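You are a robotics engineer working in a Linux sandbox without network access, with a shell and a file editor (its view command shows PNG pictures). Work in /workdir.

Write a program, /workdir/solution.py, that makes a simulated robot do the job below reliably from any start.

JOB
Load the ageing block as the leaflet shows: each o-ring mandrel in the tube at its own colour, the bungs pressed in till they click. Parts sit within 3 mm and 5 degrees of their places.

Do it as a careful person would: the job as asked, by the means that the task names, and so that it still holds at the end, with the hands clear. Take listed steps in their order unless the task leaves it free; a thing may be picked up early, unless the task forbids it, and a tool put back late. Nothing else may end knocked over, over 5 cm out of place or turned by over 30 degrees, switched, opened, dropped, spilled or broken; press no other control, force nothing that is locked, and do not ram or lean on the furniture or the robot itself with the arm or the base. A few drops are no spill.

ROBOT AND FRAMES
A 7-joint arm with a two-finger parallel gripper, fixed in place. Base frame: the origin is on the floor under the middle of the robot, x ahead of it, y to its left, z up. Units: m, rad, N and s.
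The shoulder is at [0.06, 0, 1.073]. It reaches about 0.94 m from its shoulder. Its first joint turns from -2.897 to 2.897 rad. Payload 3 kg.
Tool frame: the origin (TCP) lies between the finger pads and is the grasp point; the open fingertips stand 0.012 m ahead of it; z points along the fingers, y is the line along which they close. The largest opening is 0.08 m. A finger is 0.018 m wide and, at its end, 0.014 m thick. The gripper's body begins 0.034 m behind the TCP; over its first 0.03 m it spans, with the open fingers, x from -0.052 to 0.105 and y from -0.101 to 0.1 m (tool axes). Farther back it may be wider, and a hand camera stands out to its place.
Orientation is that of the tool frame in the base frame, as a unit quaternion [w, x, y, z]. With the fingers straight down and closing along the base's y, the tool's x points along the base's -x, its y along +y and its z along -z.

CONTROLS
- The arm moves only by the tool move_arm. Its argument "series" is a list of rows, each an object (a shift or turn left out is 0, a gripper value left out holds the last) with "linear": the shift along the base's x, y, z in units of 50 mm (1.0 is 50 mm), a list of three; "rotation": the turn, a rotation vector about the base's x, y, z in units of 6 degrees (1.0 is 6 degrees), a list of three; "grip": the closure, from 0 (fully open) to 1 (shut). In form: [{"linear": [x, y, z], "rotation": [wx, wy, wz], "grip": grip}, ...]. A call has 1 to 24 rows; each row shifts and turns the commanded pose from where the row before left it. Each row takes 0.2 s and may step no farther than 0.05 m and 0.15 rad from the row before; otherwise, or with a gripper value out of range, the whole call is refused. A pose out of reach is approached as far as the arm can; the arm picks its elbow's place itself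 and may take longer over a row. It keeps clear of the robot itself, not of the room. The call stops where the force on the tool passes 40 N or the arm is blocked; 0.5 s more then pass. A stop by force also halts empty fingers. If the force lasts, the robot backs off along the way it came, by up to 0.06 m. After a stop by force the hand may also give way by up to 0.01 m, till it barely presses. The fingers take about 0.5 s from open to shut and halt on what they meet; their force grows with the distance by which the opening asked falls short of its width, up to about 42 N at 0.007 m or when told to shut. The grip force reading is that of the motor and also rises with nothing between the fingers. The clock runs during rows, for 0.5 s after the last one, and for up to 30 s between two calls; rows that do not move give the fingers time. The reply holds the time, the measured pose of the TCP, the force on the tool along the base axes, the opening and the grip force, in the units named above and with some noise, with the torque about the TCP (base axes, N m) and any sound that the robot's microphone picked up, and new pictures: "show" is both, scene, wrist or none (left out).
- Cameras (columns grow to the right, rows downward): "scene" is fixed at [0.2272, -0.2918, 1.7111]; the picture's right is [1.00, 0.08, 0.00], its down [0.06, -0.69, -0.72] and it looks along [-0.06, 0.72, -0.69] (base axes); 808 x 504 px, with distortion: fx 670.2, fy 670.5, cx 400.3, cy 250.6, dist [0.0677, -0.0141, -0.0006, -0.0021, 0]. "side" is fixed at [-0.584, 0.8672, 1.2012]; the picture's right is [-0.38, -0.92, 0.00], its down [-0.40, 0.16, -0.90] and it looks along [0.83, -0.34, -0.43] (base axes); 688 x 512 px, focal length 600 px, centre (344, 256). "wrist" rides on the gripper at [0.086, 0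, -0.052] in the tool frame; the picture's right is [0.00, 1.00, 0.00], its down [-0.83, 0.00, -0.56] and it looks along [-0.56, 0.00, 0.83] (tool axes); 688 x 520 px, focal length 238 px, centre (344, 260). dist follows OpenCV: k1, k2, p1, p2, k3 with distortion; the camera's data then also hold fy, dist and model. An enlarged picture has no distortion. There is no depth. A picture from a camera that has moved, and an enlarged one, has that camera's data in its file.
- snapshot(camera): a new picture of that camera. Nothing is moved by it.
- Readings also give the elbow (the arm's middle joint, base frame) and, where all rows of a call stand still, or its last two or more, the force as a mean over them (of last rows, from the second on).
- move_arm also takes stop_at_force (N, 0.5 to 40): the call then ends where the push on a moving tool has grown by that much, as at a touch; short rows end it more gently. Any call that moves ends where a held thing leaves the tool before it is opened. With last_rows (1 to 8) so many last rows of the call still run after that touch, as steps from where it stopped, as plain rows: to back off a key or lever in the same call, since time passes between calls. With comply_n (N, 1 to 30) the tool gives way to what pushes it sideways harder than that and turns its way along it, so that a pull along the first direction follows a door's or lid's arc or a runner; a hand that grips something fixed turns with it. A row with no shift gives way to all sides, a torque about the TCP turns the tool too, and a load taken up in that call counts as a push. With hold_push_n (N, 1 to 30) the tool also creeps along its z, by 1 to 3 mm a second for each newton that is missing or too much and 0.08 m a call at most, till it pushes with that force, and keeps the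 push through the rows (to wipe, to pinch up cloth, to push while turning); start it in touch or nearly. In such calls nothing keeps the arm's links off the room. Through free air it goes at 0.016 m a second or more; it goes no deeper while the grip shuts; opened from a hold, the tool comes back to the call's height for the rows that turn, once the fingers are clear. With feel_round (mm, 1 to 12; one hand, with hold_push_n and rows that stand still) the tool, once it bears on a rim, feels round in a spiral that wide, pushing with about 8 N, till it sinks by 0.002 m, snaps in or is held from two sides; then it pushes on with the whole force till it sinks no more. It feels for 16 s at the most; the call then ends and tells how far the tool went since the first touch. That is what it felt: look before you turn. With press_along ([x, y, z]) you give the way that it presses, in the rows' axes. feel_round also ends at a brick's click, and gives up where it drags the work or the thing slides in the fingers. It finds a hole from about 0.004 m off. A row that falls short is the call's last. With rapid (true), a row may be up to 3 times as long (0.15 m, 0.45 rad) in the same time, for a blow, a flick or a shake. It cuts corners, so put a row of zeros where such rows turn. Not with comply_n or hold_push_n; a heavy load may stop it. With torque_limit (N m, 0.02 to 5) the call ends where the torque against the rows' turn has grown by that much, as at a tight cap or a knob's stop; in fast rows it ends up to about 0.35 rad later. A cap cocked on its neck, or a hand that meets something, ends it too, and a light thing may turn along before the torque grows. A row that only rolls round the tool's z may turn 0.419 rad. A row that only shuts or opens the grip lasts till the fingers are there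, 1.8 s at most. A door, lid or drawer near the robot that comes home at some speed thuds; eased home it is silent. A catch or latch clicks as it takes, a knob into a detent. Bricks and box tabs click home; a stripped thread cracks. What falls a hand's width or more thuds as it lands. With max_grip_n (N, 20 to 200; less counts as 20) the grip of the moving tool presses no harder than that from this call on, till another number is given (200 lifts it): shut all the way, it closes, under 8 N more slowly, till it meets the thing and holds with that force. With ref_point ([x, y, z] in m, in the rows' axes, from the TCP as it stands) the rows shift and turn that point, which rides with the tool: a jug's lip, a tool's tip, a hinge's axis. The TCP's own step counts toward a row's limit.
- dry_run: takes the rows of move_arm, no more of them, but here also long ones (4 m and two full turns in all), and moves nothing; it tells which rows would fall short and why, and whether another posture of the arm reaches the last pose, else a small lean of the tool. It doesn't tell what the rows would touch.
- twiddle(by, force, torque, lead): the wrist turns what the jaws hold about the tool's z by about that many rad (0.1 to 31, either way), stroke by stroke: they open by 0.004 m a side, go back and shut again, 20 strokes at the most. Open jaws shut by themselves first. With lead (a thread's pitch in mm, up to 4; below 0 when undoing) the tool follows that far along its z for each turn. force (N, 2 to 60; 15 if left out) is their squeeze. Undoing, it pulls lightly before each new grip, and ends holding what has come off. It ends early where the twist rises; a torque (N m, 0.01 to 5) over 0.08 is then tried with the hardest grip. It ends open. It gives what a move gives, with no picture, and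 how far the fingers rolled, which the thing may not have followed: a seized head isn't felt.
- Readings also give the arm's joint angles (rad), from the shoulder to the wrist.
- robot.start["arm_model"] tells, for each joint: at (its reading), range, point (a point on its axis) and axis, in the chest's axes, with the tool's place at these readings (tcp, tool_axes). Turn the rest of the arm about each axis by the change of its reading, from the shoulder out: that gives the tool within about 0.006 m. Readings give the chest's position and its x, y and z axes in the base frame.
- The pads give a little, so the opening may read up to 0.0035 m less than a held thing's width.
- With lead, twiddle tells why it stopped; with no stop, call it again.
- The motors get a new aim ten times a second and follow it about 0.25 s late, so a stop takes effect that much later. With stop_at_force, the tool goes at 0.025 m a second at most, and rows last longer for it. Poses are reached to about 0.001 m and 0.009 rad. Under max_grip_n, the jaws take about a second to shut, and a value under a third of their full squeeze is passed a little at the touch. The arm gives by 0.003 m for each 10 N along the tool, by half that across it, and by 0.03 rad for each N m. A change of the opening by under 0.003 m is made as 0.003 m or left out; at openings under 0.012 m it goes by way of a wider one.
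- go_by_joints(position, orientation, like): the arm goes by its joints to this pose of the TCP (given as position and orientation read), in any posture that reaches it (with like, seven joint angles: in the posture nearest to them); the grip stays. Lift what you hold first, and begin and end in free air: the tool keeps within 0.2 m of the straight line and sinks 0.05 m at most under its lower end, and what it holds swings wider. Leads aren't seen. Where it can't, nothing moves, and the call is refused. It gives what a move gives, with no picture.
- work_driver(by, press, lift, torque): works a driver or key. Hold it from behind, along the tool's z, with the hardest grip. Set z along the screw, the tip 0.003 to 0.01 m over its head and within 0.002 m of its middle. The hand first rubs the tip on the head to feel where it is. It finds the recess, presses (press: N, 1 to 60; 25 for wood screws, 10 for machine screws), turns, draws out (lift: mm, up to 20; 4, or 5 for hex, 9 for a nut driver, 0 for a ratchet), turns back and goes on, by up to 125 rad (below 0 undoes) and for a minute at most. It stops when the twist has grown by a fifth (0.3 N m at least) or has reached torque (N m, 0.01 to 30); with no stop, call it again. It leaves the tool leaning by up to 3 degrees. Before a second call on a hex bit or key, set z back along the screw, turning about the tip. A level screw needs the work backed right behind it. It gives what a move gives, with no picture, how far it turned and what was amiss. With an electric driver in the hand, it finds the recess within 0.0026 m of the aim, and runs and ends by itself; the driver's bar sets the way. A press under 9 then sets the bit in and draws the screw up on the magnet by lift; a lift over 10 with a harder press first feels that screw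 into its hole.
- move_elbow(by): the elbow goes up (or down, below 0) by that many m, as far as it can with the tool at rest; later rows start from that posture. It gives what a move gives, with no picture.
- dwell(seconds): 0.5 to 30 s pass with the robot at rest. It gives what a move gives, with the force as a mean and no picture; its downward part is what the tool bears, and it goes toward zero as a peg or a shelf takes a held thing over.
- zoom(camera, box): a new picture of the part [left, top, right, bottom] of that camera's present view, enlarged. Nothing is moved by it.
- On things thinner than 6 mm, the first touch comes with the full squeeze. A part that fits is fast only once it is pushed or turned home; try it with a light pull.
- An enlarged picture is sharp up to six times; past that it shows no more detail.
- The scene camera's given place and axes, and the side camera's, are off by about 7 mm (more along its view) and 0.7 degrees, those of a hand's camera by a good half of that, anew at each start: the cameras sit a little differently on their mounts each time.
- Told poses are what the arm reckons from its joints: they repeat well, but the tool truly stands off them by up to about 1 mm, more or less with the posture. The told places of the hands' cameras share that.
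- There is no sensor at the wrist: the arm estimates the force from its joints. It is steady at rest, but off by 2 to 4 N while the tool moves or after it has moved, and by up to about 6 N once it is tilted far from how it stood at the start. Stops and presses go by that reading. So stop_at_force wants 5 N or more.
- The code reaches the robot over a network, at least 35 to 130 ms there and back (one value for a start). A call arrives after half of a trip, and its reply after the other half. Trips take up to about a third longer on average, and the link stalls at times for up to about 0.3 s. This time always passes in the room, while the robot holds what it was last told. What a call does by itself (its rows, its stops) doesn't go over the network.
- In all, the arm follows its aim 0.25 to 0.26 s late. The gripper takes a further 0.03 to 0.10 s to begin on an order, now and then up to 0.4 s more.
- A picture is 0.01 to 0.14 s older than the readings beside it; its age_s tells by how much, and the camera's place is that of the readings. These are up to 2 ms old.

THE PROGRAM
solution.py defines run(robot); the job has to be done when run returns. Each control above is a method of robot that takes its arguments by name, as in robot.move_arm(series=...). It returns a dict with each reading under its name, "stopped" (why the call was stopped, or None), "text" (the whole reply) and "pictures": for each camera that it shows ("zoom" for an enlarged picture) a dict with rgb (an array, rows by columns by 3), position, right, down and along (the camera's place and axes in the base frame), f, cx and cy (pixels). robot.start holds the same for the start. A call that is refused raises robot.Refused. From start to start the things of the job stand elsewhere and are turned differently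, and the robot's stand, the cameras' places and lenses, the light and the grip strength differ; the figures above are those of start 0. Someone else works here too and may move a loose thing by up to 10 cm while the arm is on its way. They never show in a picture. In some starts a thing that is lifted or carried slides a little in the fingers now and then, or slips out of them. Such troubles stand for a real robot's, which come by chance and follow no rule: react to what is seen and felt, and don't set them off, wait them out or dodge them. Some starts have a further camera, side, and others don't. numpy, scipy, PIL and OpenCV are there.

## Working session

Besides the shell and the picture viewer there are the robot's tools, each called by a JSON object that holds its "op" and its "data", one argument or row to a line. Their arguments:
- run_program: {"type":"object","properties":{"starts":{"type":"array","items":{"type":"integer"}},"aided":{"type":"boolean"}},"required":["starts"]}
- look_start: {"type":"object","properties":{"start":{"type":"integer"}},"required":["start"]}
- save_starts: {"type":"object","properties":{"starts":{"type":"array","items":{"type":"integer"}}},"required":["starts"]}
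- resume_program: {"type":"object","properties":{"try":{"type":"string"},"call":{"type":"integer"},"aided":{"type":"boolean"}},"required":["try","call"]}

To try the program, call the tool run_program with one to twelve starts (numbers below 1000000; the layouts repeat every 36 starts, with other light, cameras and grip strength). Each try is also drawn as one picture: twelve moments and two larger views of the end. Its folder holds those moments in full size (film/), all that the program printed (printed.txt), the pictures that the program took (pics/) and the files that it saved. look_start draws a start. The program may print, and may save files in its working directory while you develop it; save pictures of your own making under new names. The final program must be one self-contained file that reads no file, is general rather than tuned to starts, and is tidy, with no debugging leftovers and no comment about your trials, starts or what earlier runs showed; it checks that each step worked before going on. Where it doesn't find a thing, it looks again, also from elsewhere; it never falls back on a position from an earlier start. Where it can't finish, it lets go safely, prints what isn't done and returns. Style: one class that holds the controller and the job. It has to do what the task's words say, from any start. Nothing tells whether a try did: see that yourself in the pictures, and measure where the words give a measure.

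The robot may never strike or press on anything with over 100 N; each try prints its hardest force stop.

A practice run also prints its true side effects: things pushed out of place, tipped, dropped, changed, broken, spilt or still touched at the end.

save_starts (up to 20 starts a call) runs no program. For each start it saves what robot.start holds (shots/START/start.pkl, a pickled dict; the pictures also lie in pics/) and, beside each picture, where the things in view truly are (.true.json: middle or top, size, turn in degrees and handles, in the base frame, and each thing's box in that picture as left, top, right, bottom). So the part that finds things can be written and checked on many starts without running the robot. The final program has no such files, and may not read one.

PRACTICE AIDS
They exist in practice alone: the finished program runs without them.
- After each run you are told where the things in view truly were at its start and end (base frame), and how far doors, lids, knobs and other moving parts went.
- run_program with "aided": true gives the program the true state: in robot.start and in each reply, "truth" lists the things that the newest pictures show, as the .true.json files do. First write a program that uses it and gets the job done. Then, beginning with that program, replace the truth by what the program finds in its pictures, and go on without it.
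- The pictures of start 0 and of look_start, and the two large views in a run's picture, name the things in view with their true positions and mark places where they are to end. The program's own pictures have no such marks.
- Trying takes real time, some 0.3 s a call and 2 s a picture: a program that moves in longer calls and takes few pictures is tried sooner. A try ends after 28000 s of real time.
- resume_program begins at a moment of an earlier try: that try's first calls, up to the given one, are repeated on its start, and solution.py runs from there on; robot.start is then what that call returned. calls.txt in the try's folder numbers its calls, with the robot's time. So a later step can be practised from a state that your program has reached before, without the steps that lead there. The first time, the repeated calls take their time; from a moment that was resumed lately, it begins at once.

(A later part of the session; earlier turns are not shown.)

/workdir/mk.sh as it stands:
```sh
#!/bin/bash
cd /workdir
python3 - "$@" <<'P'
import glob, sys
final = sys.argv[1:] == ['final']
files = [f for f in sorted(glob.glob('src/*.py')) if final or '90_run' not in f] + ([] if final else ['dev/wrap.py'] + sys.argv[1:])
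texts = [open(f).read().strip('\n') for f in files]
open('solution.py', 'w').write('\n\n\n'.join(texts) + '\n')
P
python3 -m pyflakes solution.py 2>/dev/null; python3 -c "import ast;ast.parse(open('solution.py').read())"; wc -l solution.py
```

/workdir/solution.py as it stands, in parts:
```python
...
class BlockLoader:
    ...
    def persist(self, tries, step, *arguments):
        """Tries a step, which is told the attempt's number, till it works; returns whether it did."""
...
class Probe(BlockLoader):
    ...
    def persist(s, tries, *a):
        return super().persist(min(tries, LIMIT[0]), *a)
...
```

{"op": "run_program", "data": {
  "starts": [30,31,32,33,34,35,185,186,187,188]
}}

```text
start 30: the program ran to its end; ended at 3211 s after 1525 calls; force stops 0; side effects: none; picture: runs/045_start30/film.png
truly, at the start (base frame, m): ageing block middle [0.386, 0.652, 0.757], turned -26.0 degrees; ageing tube middle [0.126, 0.638, 0.772], turned -175.0 degrees; ageing tube middle [0.163, 0.683, 0.776], turned 45.0 degrees; ageing tube middle [0.234, 0.804, 0.772], turned -176.0 degrees; ageing tube middle [0.208, 0.728, 0.776], turned 45.0 degrees; o-ring mandrel middle [0.608, 0.451, 0.762], turned 20.0 degrees; o-ring mandrel middle [0.468, 0.381, 0.762], turned 153.0 degrees; o-ring mandrel middle [0.559, 0.42, 0.762], turned 7.0 degrees; o-ring mandrel middle [0.537, 0.315, 0.762], turned 137.0 degrees; vent pipe middle [0.462, 0.47, 0.766], turned 48.0 degrees; vent pipe middle [0.496, 0.439, 0.766], turned 48.0 degrees; vent pipe middle [0.493, 0.504, 0.766], turned 48.0 degrees; vent pipe middle [0.527, 0.473, 0.766], turned 48.0 degrees; bored bung middle [0.242, 0.616, 0.742], turned 178.0 degrees; bored bung middle [0.333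, 0.539, 0.742], turned 127.0 degrees; bored bung middle [0.401, 0.457, 0.742], turned -55.0 degrees
truly, at the end (base frame, m): ageing block middle [0.386, 0.652, 0.757], turned -26.0 degrees; ageing tube middle [0.126, 0.638, 0.772], turned -175.0 degrees; ageing tube middle [0.467, 0.622, 0.787], turned 24.0 degrees; ageing tube middle [0.365, 0.672, 0.787], turned 125.0 degrees; ageing tube middle [0.314, 0.698, 0.787], turned 117.0 degrees; o-ring mandrel middle [0.313, 0.698, 0.781], turned 123.0 degrees; o-ring mandrel middle [0.365, 0.673, 0.781], turned -175.0 degrees; o-ring mandrel middle [0.559, 0.42, 0.762], turned 7.0 degrees; o-ring mandrel middle [0.467, 0.622, 0.781], turned 178.0 degrees; vent pipe middle [0.314, 0.697, 0.856], turned 37.0 degrees; vent pipe middle [0.496, 0.439, 0.766], turned 48.0 degrees; vent pipe middle [0.493, 0.504, 0.766], turned 48.0 degrees; vent pipe middle [0.527, 0.473, 0.766], turned 48.0 degrees; bored bung middle [0.314, 0.698, 0.83], turned -63.0 degrees; bored bung middle [0.333, 0.539, 0.742], turned 127.0 degrees; bored bung middle [0.401, 0.457, 0.742], turned -55.0 degrees
Setback: no tube is to be seen.
Setback: no tube is to be seen.
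Setback: no tube is to be seen.
Setback: no tube is to be seen.
Setback: no tube is to be seen.
Setback: no tube is to be seen.
Setback: no tube is to be seen.
Setback: no tube is to be seen.
Setback: no tube is to be seen.
Setback: no tube is to be seen.
Setback: no mandrel is to be seen.
Setback: no bung is to be seen.
Setback: no bung is to be seen.
Setback: no bung is to be seen.
Setback: no bung is to be seen.
Setback: no bung is to be seen.
Setback: no bung is to be seen.
Setback: no bung is to be seen.
Setback: no bung is to be seen.
Setback: no bung is to be seen.
Setback: no bung is to be seen.
Setback: no bung is to be seen.
Setback: no bung is to be seen.
Setback: no bung is to be seen.
Setback: no bung is to be seen.
Not done: the blue station, from its tube on.
Not done: the black station, from its bung on.
Not done: the green station, from its bung on.

start 31: the program ran to its end; ended at 978 s after 604 calls; force stops 0; side effects: none; picture: runs/045_start31/film.png
truly, at the start (base frame, m): ageing block middle [0.571, 0.291, 0.757], turned 126.0 degrees; ageing tube middle [0.38, 0.498, 0.772], turned 58.0 degrees; ageing tube middle [0.358, 0.413, 0.772], turned -14.0 degrees; ageing tube middle [0.526, 0.573, 0.776], turned 30.0 degrees; ageing tube middle [0.558, 0.517, 0.776], turned 30.0 degrees; o-ring mandrel middle [0.562, 0.073, 0.762], turned -142.0 degrees; o-ring mandrel middle [0.458, -0.014, 0.762], turned 10.0 degrees; o-ring mandrel middle [0.468, 0.032, 0.762], turned -101.0 degrees; o-ring mandrel middle [0.399, -0.05, 0.762], turned 101.0 degrees; vent pipe middle [0.462, 0.143, 0.766], turned -1.0 degrees; vent pipe middle [0.461, 0.097, 0.766], turned -1.0 degrees; vent pipe middle [0.508, 0.141, 0.766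], turned -1.0 degrees; vent pipe middle [0.507, 0.095, 0.766], turned -1.0 degrees; bored bung middle [0.415, 0.384, 0.742], turned -16.0 degrees; bored bung middle [0.389, 0.289, 0.742], turned -146.0 degrees; bored bung middle [0.4, 0.189, 0.742], turned -179.0 degrees
truly, at the end (base frame, m): ageing block middle [0.571, 0.291, 0.757], turned 126.0 degrees; ageing tube middle [0.613, 0.216, 0.787], turned 62.0 degrees; ageing tube middle [0.58, 0.263, 0.787], turned -25.0 degrees; ageing tube middle [0.547, 0.309, 0.787], turned 114.0 degrees; ageing tube middle [0.514, 0.354, 0.787], turned 168.0 degrees; o-ring mandrel middle [0.614, 0.217, 0.781], turned -125.0 degrees; o-ring mandrel middle [0.58, 0.263, 0.781], turned 11.0 degrees; o-ring mandrel middle [0.547, 0.308, 0.781], turned 65.0 degrees; o-ring mandrel middle [0.514, 0.355, 0.781], turned -100.0 degrees; vent pipe middle [0.613, 0.217, 0.856], turned -15.0 degrees; vent pipe middle [0.581, 0.263, 0.856], turned 15.0 degrees; vent pipe middle [0.547, 0.309, 0.856], turned -14.0 degrees; vent pipe middle [0.506, 0.096, 0.766], turned -1.0 degrees; bored bung middle [0.547, 0.309, 0.83], turned 114.0 degrees; bored bung middle [0.58, 0.263, 0.83], turned -115.0 degrees; bored bung middle [0.513, 0.355, 0.839], turned 163.0 degrees
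Setback: the bung isn't seen in its place.
Setback: no bung is to be seen.
Setback: no bung is to be seen.
Setback: no bung is to be seen.
Setback: no bung is to be seen.
Setback: no bung is to be seen.
Setback: no bung is to be seen.
Not done: the green station, from its bung on.

start 32: the program ran to its end; ended at 626 s after 437 calls; force stops 0; side effects: none; picture: runs/045_start32/film.png
truly, at the start (base frame, m): ageing block middle [0.331, 0.596, 0.757], turned 166.0 degrees; ageing tube middle [0.0, 0.66, 0.772], turned -88.0 degrees; ageing tube middle [0.103, 0.556, 0.772], turned 101.0 degrees; ageing tube middle [0.089, 0.774, 0.776], turned 41.0 degrees; ageing tube middle [0.132, 0.726, 0.776], turned 41.0 degrees; o-ring mandrel middle [0.517, 0.337, 0.762], turned 141.0 degrees; o-ring mandrel middle [0.419, 0.29, 0.762], turned 129.0 degrees; o-ring mandrel middle [0.359, 0.247, 0.762], turned 172.0 degrees; o-ring mandrel middle [0.517, 0.266, 0.762], turned -164.0 degrees; vent pipe middle [0.396, 0.44, 0.766], turned 22.0 degrees; vent pipe middle [0.413, 0.397, 0.766], turned 22.0 degrees; vent pipe middle [0.438, 0.457, 0.766], turned 22.0 degrees; vent pipe middle [0.455, 0.414, 0.766], turned 22.0 degrees; bored bung middle [0.178, 0.563, 0.742], turned -46.0 degrees; bored bung middle [0.145, 0.493, 0.742], turned -157.0 degrees; bored bung middle [0.199, 0.411, 0.742], turned -110.0 degrees
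truly, at the end (base frame, m): ageing block middle [0.331, 0.596, 0.757], turned 166.0 degrees; ageing tube middle [0.301, 0.594, 0.787], turned 3.0 degrees; ageing tube middle [0.412, 0.567, 0.787], turned 138.0 degrees; ageing tube middle [0.246, 0.609, 0.787], turned 5.0 degrees; ageing tube middle [0.356, 0.58, 0.787], turned 113.0 degrees; o-ring mandrel middle [0.411, 0.567, 0.781], turned -142.0 degrees; o-ring mandrel middle [0.356, 0.581, 0.781], turned -50.0 degrees; o-ring mandrel middle [0.3, 0.595, 0.781], turned 12.0 degrees; o-ring mandrel middle [0.246, 0.609, 0.781], turned -151.0 degrees; vent pipe middle [0.411, 0.567, 0.856], turned 18.0 degrees; vent pipe middle [0.356, 0.58, 0.856], turned 43.0 degrees; vent pipe middle [0.245, 0.609, 0.856], turned 103.0 degrees; vent pipe middle [0.3, 0.594, 0.856], turned 25.0 degrees; bored bung middle [0.246, 0.609, 0.83], turned 95.0 degrees; bored bung middle [0.412, 0.567, 0.83], turned -132.0 degrees; bored bung middle [0.356, 0.58, 0.83], turned 23.0 degrees

start 33: the program ran to its end; ended at 651 s after 464 calls; force stops 0; side effects: none; picture: runs/045_start33/film.png
truly, at the start (base frame, m): ageing block middle [0.349, 0.581, 0.757], turned -47.0 degrees; ageing tube middle [0.009, 0.649, 0.776], turned 50.0 degrees; ageing tube middle [0.164, 0.623, 0.772], turned -57.0 degrees; ageing tube middle [0.044, 0.81, 0.772], turned -169.0 degrees; ageing tube middle [0.199, 0.499, 0.772], turned 78.0 degrees; o-ring mandrel middle [0.484, 0.477, 0.762], turned -78.0 degrees; o-ring mandrel middle [0.465, 0.362, 0.762], turned -17.0 degrees; o-ring mandrel middle [0.543, 0.367, 0.762], turned -69.0 degrees; o-ring mandrel middle [0.45, 0.282, 0.762], turned 52.0 degrees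; vent pipe middle [0.366, 0.398, 0.766], turned 44.0 degrees; vent pipe middle [0.398, 0.365, 0.766], turned 44.0 degrees; vent pipe middle [0.399, 0.43, 0.766], turned 44.0 degrees; vent pipe middle [0.431, 0.398, 0.766], turned 44.0 degrees; bored bung middle [0.221, 0.569, 0.742], turned 77.0 degrees; bored bung middle [0.237, 0.433, 0.742], turned -88.0 degrees; bored bung middle [0.127, 0.455, 0.742], turned -21.0 degrees
truly, at the end (base frame, m): ageing block middle [0.349, 0.581, 0.757], turned -47.0 degrees; ageing tube middle [0.375, 0.566, 0.787], turned -156.0 degrees; ageing tube middle [0.297, 0.65, 0.787], turned 53.0 degrees; ageing tube middle [0.413, 0.524, 0.787], turned -70.0 degrees; ageing tube middle [0.336, 0.608, 0.787], turned -162.0 degrees; o-ring mandrel middle [0.297, 0.65, 0.781], turned 27.0 degrees; o-ring mandrel middle [0.335, 0.608, 0.781], turned 150.0 degrees; o-ring mandrel middle [0.374, 0.566, 0.781], turned 82.0 degrees; o-ring mandrel middle [0.412, 0.524, 0.781], turned 161.0 degrees; vent pipe middle [0.297, 0.65, 0.856], turned 23.0 degrees; vent pipe middle [0.336, 0.608, 0.856], turned 51.0 degrees; vent pipe middle [0.374, 0.566, 0.856], turned 9.0 degrees; vent pipe middle [0.412, 0.524, 0.856], turned 35.0 degrees; bored bung middle [0.375, 0.566, 0.83], turned -66.0 degrees; bored bung middle [0.336, 0.608, 0.83], turned 18.0 degrees; bored bung middle [0.297, 0.65, 0.83], turned 143.0 degrees
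Setback: the pipe slipped out of the fingers.

start 34: the program ran to its end; ended at 752 s after 530 calls; force stops 0; side effects: none; picture: runs/045_start34/film.png
truly, at the start (base frame, m): ageing block middle [0.771, 0.306, 0.757], turned -75.0 degrees; ageing tube middle [0.516, 0.546, 0.772], turned 127.0 degrees; ageing tube middle [0.598, 0.518, 0.776], turned 0.0 degrees; ageing tube middle [0.584, 0.661, 0.772], turned -34.0 degrees; ageing tube middle [0.782, 0.49, 0.772], turned -140.0 degrees; o-ring mandrel middle [0.563, 0.181, 0.762], turned 37.0 degrees; o-ring mandrel middle [0.534, 0.034, 0.762], turned 158.0 degrees; o-ring mandrel middle [0.715, -0.022, 0.762], turned 83.0 degrees; o-ring mandrel middle [0.672, 0.067, 0.762], turned 78.0 degrees; vent pipe middle [0.724, 0.128, 0.766], turned -6.0 degrees; vent pipe middle [0.72, 0.083, 0.766], turned -6.0 degrees; vent pipe middle [0.77, 0.124, 0.766], turned -6.0 degrees; vent pipe middle [0.765, 0.078, 0.766], turned -6.0 degrees; bored bung middle [0.564, 0.346, 0.742], turned -171.0 degrees; bored bung middle [0.623, 0.382, 0.742], turned 109.0 degrees; bored bung middle [0.569, 0.249, 0.742], turned -6.0 degrees
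truly, at the end (base frame, m): ageing block middle [0.771, 0.306, 0.757], turned -75.0 degrees; ageing tube middle [0.757, 0.391, 0.787], turned 6.0 degrees; ageing tube middle [0.772, 0.336, 0.787], turned -59.0 degrees; ageing tube middle [0.787, 0.281, 0.787], turned -46.0 degrees; ageing tube middle [0.802, 0.226, 0.787], turned 44.0 degrees; o-ring mandrel middle [0.758, 0.391, 0.781], turned -59.0 degrees; o-ring mandrel middle [0.772, 0.335, 0.781], turned 98.0 degrees; o-ring mandrel middle [0.787, 0.28, 0.781], turned 66.0 degrees; o-ring mandrel middle [0.802, 0.225, 0.781], turned -59.0 degrees; vent pipe middle [0.757, 0.391, 0.856], turned -15.0 degrees; vent pipe middle [0.772, 0.336, 0.856], turned 5.0 degrees; vent pipe middle [0.787, 0.28, 0.856], turned -25.0 degrees; vent pipe middle [0.802, 0.225, 0.856], turned 5.0 degrees; bored bung middle [0.802, 0.226, 0.83], turned 44.0 degrees; bored bung middle [0.787, 0.281, 0.83], turned 44.0 degrees; bored bung middle [0.772, 0.336, 0.83], turned -59.0 degrees
Setback: the tube slipped out of the fingers.
Setback: the tube slipped out of the fingers.
Setback: a tube holder isn't where it was.

start 35: the program ran to its end; ended at 684 s after 479 calls; force stops 0; side effects: none; picture: runs/045_start35/film.png
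truly, at the start (base frame, m): ageing block middle [0.255, 0.686, 0.757], turned -58.0 degrees; ageing tube middle [-0.045, 0.652, 0.772], turned -30.0 degrees; ageing tube middle [0.1, 0.58, 0.772], turned 97.0 degrees; ageing tube middle [0.13, 0.814, 0.772], turned -86.0 degrees; ageing tube middle [0.067, 0.728, 0.776], turned 45.0 degrees; o-ring mandrel middle [0.373, 0.572, 0.762], turned 98.0 degrees; o-ring mandrel middle [0.246, 0.534, 0.762], turned -89.0 degrees; o-ring mandrel middle [0.449, 0.564, 0.762], turned -13.0 degrees; o-ring mandrel middle [0.376, 0.322, 0.762], turned -114.0 degrees; vent pipe middle [0.282, 0.456, 0.766], turned 45.0 degrees; vent pipe middle [0.315, 0.423, 0.766], turned 45.0 degrees; vent pipe middle [0.315, 0.489, 0.766], turned 45.0 degrees; vent pipe middle [0.347, 0.456, 0.766], turned 45.0 degrees; bored bung middle [0.036, 0.555, 0.742], turned -98.0 degrees; bored bung middle [0.198, 0.584, 0.742], turned 174.0 degrees; bored bung middle [0.128, 0.469, 0.742], turned -14.0 degrees
truly, at the end (base frame, m): ageing block middle [0.255, 0.686, 0.757], turned -58.0 degrees; ageing tube middle [0.248, 0.714, 0.787], turned 36.0 degrees; ageing tube middle [0.278, 0.666, 0.787], turned 143.0 degrees; ageing tube middle [0.308, 0.618, 0.787], turned 38.0 degrees; ageing tube middle [0.218, 0.764, 0.787], turned 140.0 degrees; o-ring mandrel middle [0.218, 0.763, 0.781], turned 131.0 degrees; o-ring mandrel middle [0.248, 0.714, 0.781], turned -39.0 degrees; o-ring mandrel middle [0.278, 0.666, 0.781], turned 40.0 degrees; o-ring mandrel middle [0.308, 0.618, 0.781], turned 63.0 degrees; vent pipe middle [0.218, 0.763, 0.856], turned 5.0 degrees; vent pipe middle [0.248, 0.715, 0.856], turned 35.0 degrees; vent pipe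 middle [0.277, 0.666, 0.856], turned 9.0 degrees; vent pipe middle [0.308, 0.617, 0.856], turned 35.0 degrees; bored bung middle [0.248, 0.714, 0.83], turned 36.0 degrees; bored bung middle [0.308, 0.618, 0.83], turned 38.0 degrees; bored bung middle [0.218, 0.764, 0.83], turned 140.0 degrees
Setback: a tube holder isn't where it was.
Setback: a bung isn't where it was.

start 185: the program ran to its end; ended at 602 s after 430 calls; force stops 0; side effects: none; picture: runs/045_start185/film.png
truly, at the start (base frame, m): ageing block middle [0.338, 0.579, 0.757], turned -43.0 degrees; ageing tube middle [-0.056, 0.808, 0.772], turned -104.0 degrees; ageing tube middle [0.085, 0.761, 0.776], turned 51.0 degrees; ageing tube middle [0.076, 0.851, 0.776], turned 51.0 degrees; ageing tube middle [0.215, 0.731, 0.772], turned -74.0 degrees; o-ring mandrel middle [0.349, 0.392, 0.762], turned -27.0 degrees; o-ring mandrel middle [0.213, 0.422, 0.762], turned 16.0 degrees; o-ring mandrel middle [0.486, 0.352, 0.762], turned 41.0 degrees; o-ring mandrel middle [0.289, 0.34, 0.762], turned 65.0 degrees; vent pipe middle [0.444, 0.472, 0.766], turned 36.0 degrees; vent pipe middle [0.471, 0.434, 0.766], turned 36.0 degrees; vent pipe middle [0.482, 0.499, 0.766], turned 36.0 degrees; vent pipe middle [0.509, 0.461, 0.766], turned 36.0 degrees; bored bung middle [0.058, 0.5, 0.742], turned -121.0 degrees; bored bung middle [0.151, 0.602, 0.742], turned -62.0 degrees; bored bung middle [0.107, 0.441, 0.742], turned -6.0 degrees
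truly, at the end (base frame, m): ageing block middle [0.338, 0.579, 0.757], turned -43.0 degrees; ageing tube middle [0.365, 0.565, 0.787], turned 84.0 degrees; ageing tube middle [0.323, 0.604, 0.787], turned 86.0 degrees; ageing tube middle [0.406, 0.527, 0.787], turned 146.0 degrees; ageing tube middle [0.281, 0.644, 0.787], turned 56.0 degrees; o-ring mandrel middle [0.281, 0.643, 0.781], turned 138.0 degrees; o-ring mandrel middle [0.324, 0.605, 0.781], turned 44.0 degrees; o-ring mandrel middle [0.365, 0.566, 0.781], turned -89.0 degrees; o-ring mandrel middle [0.407, 0.527, 0.781], turned 143.0 degrees; vent pipe middle [0.406, 0.527, 0.856], turned 95.0 degrees; vent pipe middle [0.282, 0.644, 0.856], turned 15.0 degrees; vent pipe middle [0.364, 0.566, 0.856], turned 75.0 degrees; vent pipe middle [0.323, 0.604, 0.856], turned 10.0 degrees; bored bung middle [0.281, 0.644, 0.83], turned 56.0 degrees; bored bung middle [0.406, 0.527, 0.83], turned 56.0 degrees; bored bung middle [0.323, 0.604, 0.83], turned 86.0 degrees

start 186: the program ran to its end; ended at 1118 s after 658 calls; force stops 0; side effects: none; picture: runs/045_start186/film.png
truly, at the start (base frame, m): ageing block middle [0.581, 0.424, 0.757], turned 148.0 degrees; ageing tube middle [0.264, 0.487, 0.772], turned -85.0 degrees; ageing tube middle [0.215, 0.43, 0.772], turned 13.0 degrees; ageing tube middle [0.285, 0.711, 0.772], turned 167.0 degrees; ageing tube middle [0.373, 0.648, 0.776], turned 63.0 degrees; o-ring mandrel middle [0.696, 0.248, 0.762], turned 74.0 degrees; o-ring mandrel middle [0.65, 0.207, 0.762], turned 106.0 degrees; o-ring mandrel middle [0.646, 0.104, 0.762], turned 54.0 degrees; o-ring mandrel middle [0.631, 0.013, 0.762], turned -101.0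 degrees; vent pipe middle [0.51, 0.19, 0.766], turned 61.0 degrees; vent pipe middle [0.55, 0.167, 0.766], turned 61.0 degrees; vent pipe middle [0.533, 0.23, 0.766], turned 61.0 degrees; vent pipe middle [0.573, 0.207, 0.766], turned 61.0 degrees; bored bung middle [0.318, 0.382, 0.742], turned -28.0 degrees; bored bung middle [0.436, 0.54, 0.742], turned -175.0 degrees; bored bung middle [0.427, 0.351, 0.742], turned -144.0 degrees
truly, at the end (base frame, m): ageing block middle [0.581, 0.424, 0.757], turned 148.0 degrees; ageing tube middle [0.552, 0.431, 0.787], turned -107.0 degrees; ageing tube middle [0.649, 0.371, 0.787], turned 13.0 degrees; ageing tube middle [0.6, 0.401, 0.787], turned -171.0 degrees; ageing tube middle [0.503, 0.462, 0.787], turned -164.0 degrees; o-ring mandrel middle [0.649, 0.37, 0.781], turned 113.0 degrees; o-ring mandrel middle [0.6, 0.402, 0.781], turned 172.0 degrees; o-ring mandrel middle [0.551, 0.432, 0.781], turned 144.0 degrees; o-ring mandrel middle [0.503, 0.461, 0.781], turned -73.0 degrees; vent pipe middle [0.551, 0.431, 0.856], turned 95.0 degrees; vent pipe middle [0.648, 0.371, 0.856], turned 83.0 degrees; vent pipe middle [0.508, 0.463, 0.864], turned 148.0 degrees; vent pipe middle [0.6, 0.4, 0.856], turned 95.0 degrees; bored bung middle [0.6, 0.401, 0.83], turned 9.0 degrees; bored bung middle [0.503, 0.462, 0.83], turned 16.0 degrees; bored bung middle [0.649, 0.371, 0.83], turned -77.0 degrees
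Setback: the mandrel slipped out of the fingers.
Setback: the mandrel isn't seen in its place.
Setback: the pipe isn't seen in its place.
Setback: no pipe can be reached.
Setback: no pipe can be reached.
Setback: no pipe can be reached.
Setback: no pipe can be reached.
Setback: no pipe can be reached.
Setback: no pipe can be reached.
Not done: the green station, from its pipe on.

start 187: the program ran to its end; ended at 586 s after 423 calls; force stops 0; side effects: none; picture: runs/045_start187/film.png
truly, at the start (base frame, m): ageing block middle [0.22, 0.656, 0.757], turned -35.0 degrees; ageing tube middle [-0.111, 0.676, 0.776], turned 57.0 degrees; ageing tube middle [0.083, 0.636, 0.772], turned -141.0 degrees; ageing tube middle [0.013, 0.8, 0.772], turned -176.0 degrees; ageing tube middle [0.082, 0.76, 0.772], turned 91.0 degrees; o-ring mandrel middle [0.338, 0.523, 0.762], turned 89.0 degrees; o-ring mandrel middle [0.261, 0.346, 0.762], turned -27.0 degrees; o-ring mandrel middle [0.344, 0.36, 0.762], turned 130.0 degrees; o-ring mandrel middle [0.244, 0.284, 0.762], turned -74.0 degrees; vent pipe middle [0.374, 0.46, 0.766], turned 26.0 degrees; vent pipe middle [0.395, 0.418, 0.766], turned 26.0 degrees; vent pipe middle [0.416, 0.48, 0.766], turned 26.0 degrees; vent pipe middle [0.436, 0.439, 0.766], turned 26.0 degrees; bored bung middle [0.045, 0.557, 0.742], turned 81.0 degrees; bored bung middle [0.12, 0.527, 0.742], turned -110.0 degrees; bored bung middle [0.24, 0.484, 0.742], turned 175.0 degrees
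truly, at the end (base frame, m): ageing block middle [0.22, 0.656, 0.757], turned -35.0 degrees; ageing tube middle [0.202, 0.68, 0.787], turned 85.0 degrees; ageing tube middle [0.155, 0.711, 0.787], turned -73.0 degrees; ageing tube middle [0.296, 0.614, 0.787], turned 71.0 degrees; ageing tube middle [0.249, 0.647, 0.787], turned -176.0 degrees; o-ring mandrel middle [0.154, 0.712, 0.781], turned -172.0 degrees; o-ring mandrel middle [0.203, 0.679, 0.781], turned -11.0 degrees; o-ring mandrel middle [0.248, 0.647, 0.781], turned -113.0 degrees; o-ring mandrel middle [0.295, 0.615, 0.781], turned 152.0 degrees; vent pipe middle [0.155, 0.711, 0.856], turned 25.0 degrees; vent pipe middle [0.202, 0.679, 0.856], turned 48.0 degrees; vent pipe middle [0.249, 0.647, 0.856], turned 25.0 degrees; vent pipe middle [0.295, 0.614, 0.856], turned 40.0 degrees; bored bung middle [0.202, 0.68, 0.83], turned 175.0 degrees; bored bung middle [0.296, 0.614, 0.83], turned 161.0 degrees; bored bung middle [0.155, 0.711, 0.83], turned -73.0 degrees

start 188: the program ran to its end; ended at 652 s after 456 calls; force stops 1, the hardest at 44 N; side effects: none; picture: runs/045_start188/film.png
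truly, at the start (base frame, m): ageing block middle [0.687, 0.324, 0.757], turned -119.0 degrees; ageing tube middle [0.517, 0.533, 0.772], turned -43.0 degrees; ageing tube middle [0.485, 0.605, 0.772], turned -101.0 degrees; ageing tube middle [0.573, 0.659, 0.772], turned -94.0 degrees; ageing tube middle [0.683, 0.505, 0.776], turned -3.0 degrees; o-ring mandrel middle [0.743, 0.069, 0.762], turned -94.0 degrees; o-ring mandrel middle [0.523, 0.07, 0.762], turned 132.0 degrees; o-ring mandrel middle [0.743, 0.01, 0.762], turned 11.0 degrees; o-ring mandrel middle [0.559, 0.019, 0.762], turned 108.0 degrees; vent pipe middle [0.572, 0.173, 0.766], turned 0.0 degrees; vent pipe middle [0.572, 0.127, 0.766], turned 0.0 degrees; vent pipe middle [0.618, 0.173, 0.766], turned 0.0 degrees; vent pipe middle [0.618, 0.127, 0.766], turned 0.0 degrees; bored bung middle [0.474, 0.42, 0.742], turned 80.0 degrees; bored bung middle [0.538, 0.449, 0.742], turned -19.0 degrees; bored bung middle [0.533, 0.287, 0.742], turned -72.0 degrees
truly, at the end (base frame, m): ageing block middle [0.687, 0.324, 0.757], turned -119.0 degrees; ageing tube middle [0.654, 0.245, 0.787], turned 93.0 degrees; ageing tube middle [0.736, 0.395, 0.787], turned 22.0 degrees; ageing tube middle [0.681, 0.295, 0.787], turned -51.0 degrees; ageing tube middle [0.708, 0.344, 0.787], turned 36.0 degrees; o-ring mandrel middle [0.736, 0.394, 0.781], turned 80.0 degrees; o-ring mandrel middle [0.709, 0.343, 0.781], turned 164.0 degrees; o-ring mandrel middle [0.681, 0.294, 0.781], turned 80.0 degrees; o-ring mandrel middle [0.653, 0.246, 0.781], turned 99.0 degrees; vent pipe middle [0.736, 0.395, 0.856], turned -55.0 degrees; vent pipe middle [0.708, 0.345, 0.856], turned -25.0 degrees; vent pipe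 middle [0.653, 0.245, 0.856], turned -29.0 degrees; vent pipe middle [0.681, 0.295, 0.856], turned -55.0 degrees; bored bung middle [0.681, 0.295, 0.83], turned 129.0 degrees; bored bung middle [0.708, 0.344, 0.83], turned 36.0 degrees; bored bung middle [0.654, 0.245, 0.83], turned 3.0 degrees
Setback: the tube slipped out of the fingers.
```

```bash
cd /workdir
ls runs/045_start30/pics | sed -n 7,40p | grep png | tr '\n' ' '; python3 - <<'E'
import cv2,glob,numpy as np
fs=sorted(glob.glob('runs/045_start30/pics/*_wrist.png'))[1:5]
ims=[cv2.resize(cv2.imread(f),(560,423)) for f in fs]
cv2.imwrite('pics/m30.png', np.vstack([np.hstack(ims[:2]),np.hstack(ims[2:])]))
E
./mk.sh; cat >> solution.py <<'E'


def EXPERIMENT(job):
    job.persist(1, job.get_bearings)
E
```

```text
002_wrist.png 005_wrist.png 007_wrist.png 011_wrist.png 015_wrist.png 017_wrist.png 020_wrist.png 023_zoom.png 027_zoom.png 029_zoom.png 032_zoom.png 034_zoom.png 037_zoom.png 039_zoom.png 042_zoom.png 044_zoom.png 048_zoom.png 2021 solution.py
```

View /workdir/pics/m30.png

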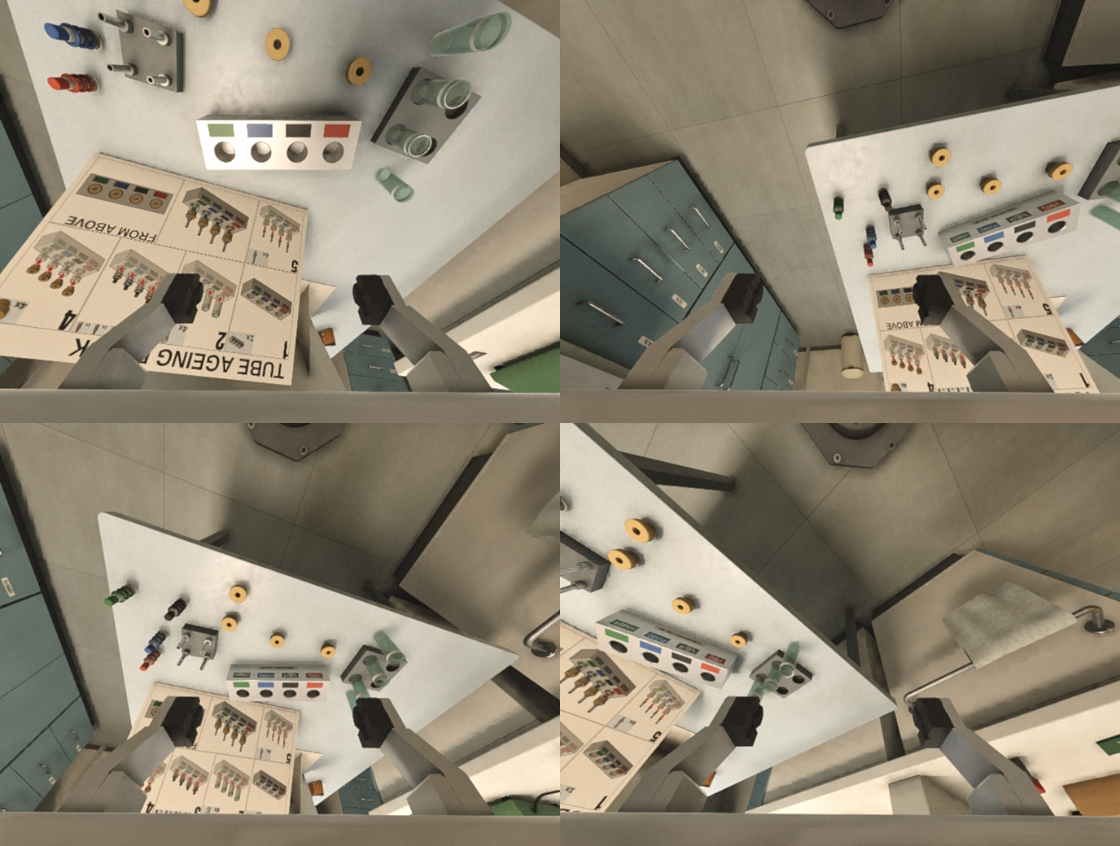

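{"op": "run_program", "data": {
  "starts": [30]
}}

```text
start 30: the program ran to its end; ended at 53 s after 27 calls; force stops 0; side effects: none; picture: runs/046_start30/film.png
truly, at the start (base frame, m): ageing block middle [0.386, 0.652, 0.757], turned -26.0 degrees; ageing tube middle [0.126, 0.638, 0.772], turned -175.0 degrees; ageing tube middle [0.163, 0.683, 0.776], turned 45.0 degrees; ageing tube middle [0.234, 0.804, 0.772], turned -176.0 degrees; ageing tube middle [0.208, 0.728, 0.776], turned 45.0 degrees; o-ring mandrel middle [0.608, 0.451, 0.762], turned 20.0 degrees; o-ring mandrel middle [0.468, 0.381, 0.762], turned 153.0 degrees; o-ring mandrel middle [0.559, 0.42, 0.762], turned 7.0 degrees; o-ring mandrel middle [0.537, 0.315, 0.762], turned 137.0 degrees; vent pipe middle [0.462, 0.47, 0.766], turned 48.0 degrees; vent pipe middle [0.496, 0.439, 0.766], turned 48.0 degrees; vent pipe middle [0.493, 0.504, 0.766], turned 48.0 degrees; vent pipe middle [0.527, 0.473, 0.766], turned 48.0 degrees; bored bung middle [0.242, 0.616, 0.742], turned 178.0 degrees; bored bung middle [0.333, 0.539, 0.742], turned 127.0 degrees; bored bung middle [0.401, 0.457, 0.742], turned -55.0 degrees
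truly, at the end (base frame, m): ageing block middle [0.386, 0.652, 0.757], turned -26.0 degrees; ageing tube middle [0.126, 0.638, 0.772], turned -175.0 degrees; ageing tube middle [0.163, 0.683, 0.776], turned 45.0 degrees; ageing tube middle [0.234, 0.804, 0.772], turned -176.0 degrees; ageing tube middle [0.208, 0.728, 0.776], turned 45.0 degrees; o-ring mandrel middle [0.608, 0.451, 0.762], turned 20.0 degrees; o-ring mandrel middle [0.468, 0.381, 0.762], turned 153.0 degrees; o-ring mandrel middle [0.559, 0.42, 0.762], turned 7.0 degrees; o-ring mandrel middle [0.537, 0.315, 0.762], turned 137.0 degrees; vent pipe middle [0.462, 0.47, 0.766], turned 48.0 degrees; vent pipe middle [0.496, 0.439, 0.766], turned 48.0 degrees; vent pipe middle [0.493, 0.504, 0.766], turned 48.0 degrees; vent pipe middle [0.527, 0.473, 0.766], turned 48.0 degrees; bored bung middle [0.242, 0.616, 0.742], turned 178.0 degrees; bored bung middle [0.333, 0.539, 0.742], turned 127.0 degrees; bored bung middle [0.401, 0.457, 0.742], turned -55.0 degrees

loaded 0 clicked 0 calls 27 real 45
```

```bash
cd /workdir; ls; ls src dev; wc -l src/*; cat mk.sh; ls runs | tail -30; ls runs/046_start30; cat runs/046_start30/detail.txt | head -60
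```

```text
dev
final_v1.py
final_v2.py
lay.py
mk.sh
pics
runs
shots
solution.py
src
src_old1
src_old2
src_old3
src_old4
src_old5
start0
dev:
ba.py
base.py
bungs.sh
cal.pkl
ed.py
held.py
lib.py
lint.py
mkresume.py
mont.py
press.py
prof.py
show.py
states.pkl
t1.py
t10.py
t11.py
t12.py
t13.py
t14.py
t15.py
t2.py
t20.py
t21.py
t22.py
t23.py
t3.py
t30.py
t31.py
t32.py
t33.py
t4.py
t40.py
t41.py
t42.py
t43.py
t44.py
t45.py
t5.py
t6.py
t7.py
t8.py
t9.py
wrap.py
x0.npy
x_bung.py
x_drop.py
x_drop2.py
x_falls.py
x_near.py
x_one.py

src:
10_head.py
15_parts.py
20_geom.py
30_view.py
35_hand.py
40_edges.py
45_partfit.py
50_spot.py
55_plan.py
60_ctrl.py
90_run.py
   93 src/10_head.py
   50 src/15_parts.py
   56 src/20_geom.py
   93 src/30_view.py
   60 src/35_hand.py
  218 src/40_edges.py
  211 src/45_partfit.py
  211 src/50_spot.py
  139 src/55_plan.py
  755 src/60_ctrl.py
    2 src/90_run.py
 1888 total
#!/bin/bash
cd /workdir
python3 - "$@" <<'P'
import glob, sys
final = sys.argv[1:] == ['final']
files = [f for f in sorted(glob.glob('src/*.py')) if final or '90_run' not in f] + ([] if final else ['dev/wrap.py'] + sys.argv[1:])
texts = [open(f).read().strip('\n') for f in files]
open('solution.py', 'w').write('\n\n\n'.join(texts) + '\n')
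P
python3 -m pyflakes solution.py 2>/dev/null; python3 -c "import ast;ast.parse(open('solution.py').read())"; wc -l solution.py
041_start153
041_start154
041_start155
041_start156
041_start170
042_start150
043_start157
043_start158
043_start159
043_start160
043_start161
043_start162
043_start163
043_start180
043_start181
043_start182
043_start183
043_start184
044_start162
045_start185
045_start186
045_start187
045_start188
045_start30
045_start31
045_start32
045_start33
045_start34
045_start35
046_start30
calls.txt
detail.txt
film
film.png
log.pkl
pics
printed.txt
solution.py
texts.txt
   elbow [ 1.2 -0.3  0.4  2.5  0.2  1.  -0.1] -> [ 1.2 -0.3  0.4  2.5  0.2  1.  -0.1]
   elbow [ 1.3  0.7  0.4  1.2 -0.2  1.3  0.1] -> [ 1.3  0.7  0.4  1.2 -0.2  1.3  0.1]
   block#18 0.99 d [ 3.8 -2.   1.2]
   elbow [ 0.7  0.6  0.4  1.6 -0.3  1.  -1.1] -> [ 0.9  0.6  0.2  1.7 -0.1  0.9 -1.1]
   block#21 0.98 d [ 2.8 -1.6  0.7]
   block#23 0.98 d [ 2.6 -1.7  1.7]
   block#25 0.99 d [ 3.8 -3.   1.5]
   block#27 0.99 d [ 4.3 -1.9  1.2]
   block#14 0.94 d [ 0.8 -0.8  0. ]
bench ['tube', 'pipe'] bun:0.77 bun:0.76 bun:0.68 bun:0.67 bla:0.66 gre:0.62 blu:0.56 red:0.50 pip:0.50 tub:0.42 pip:0.41 pip:0.41 pip:0.38 tub:0.37 tub:0.31 tub:0.31 call 27
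```

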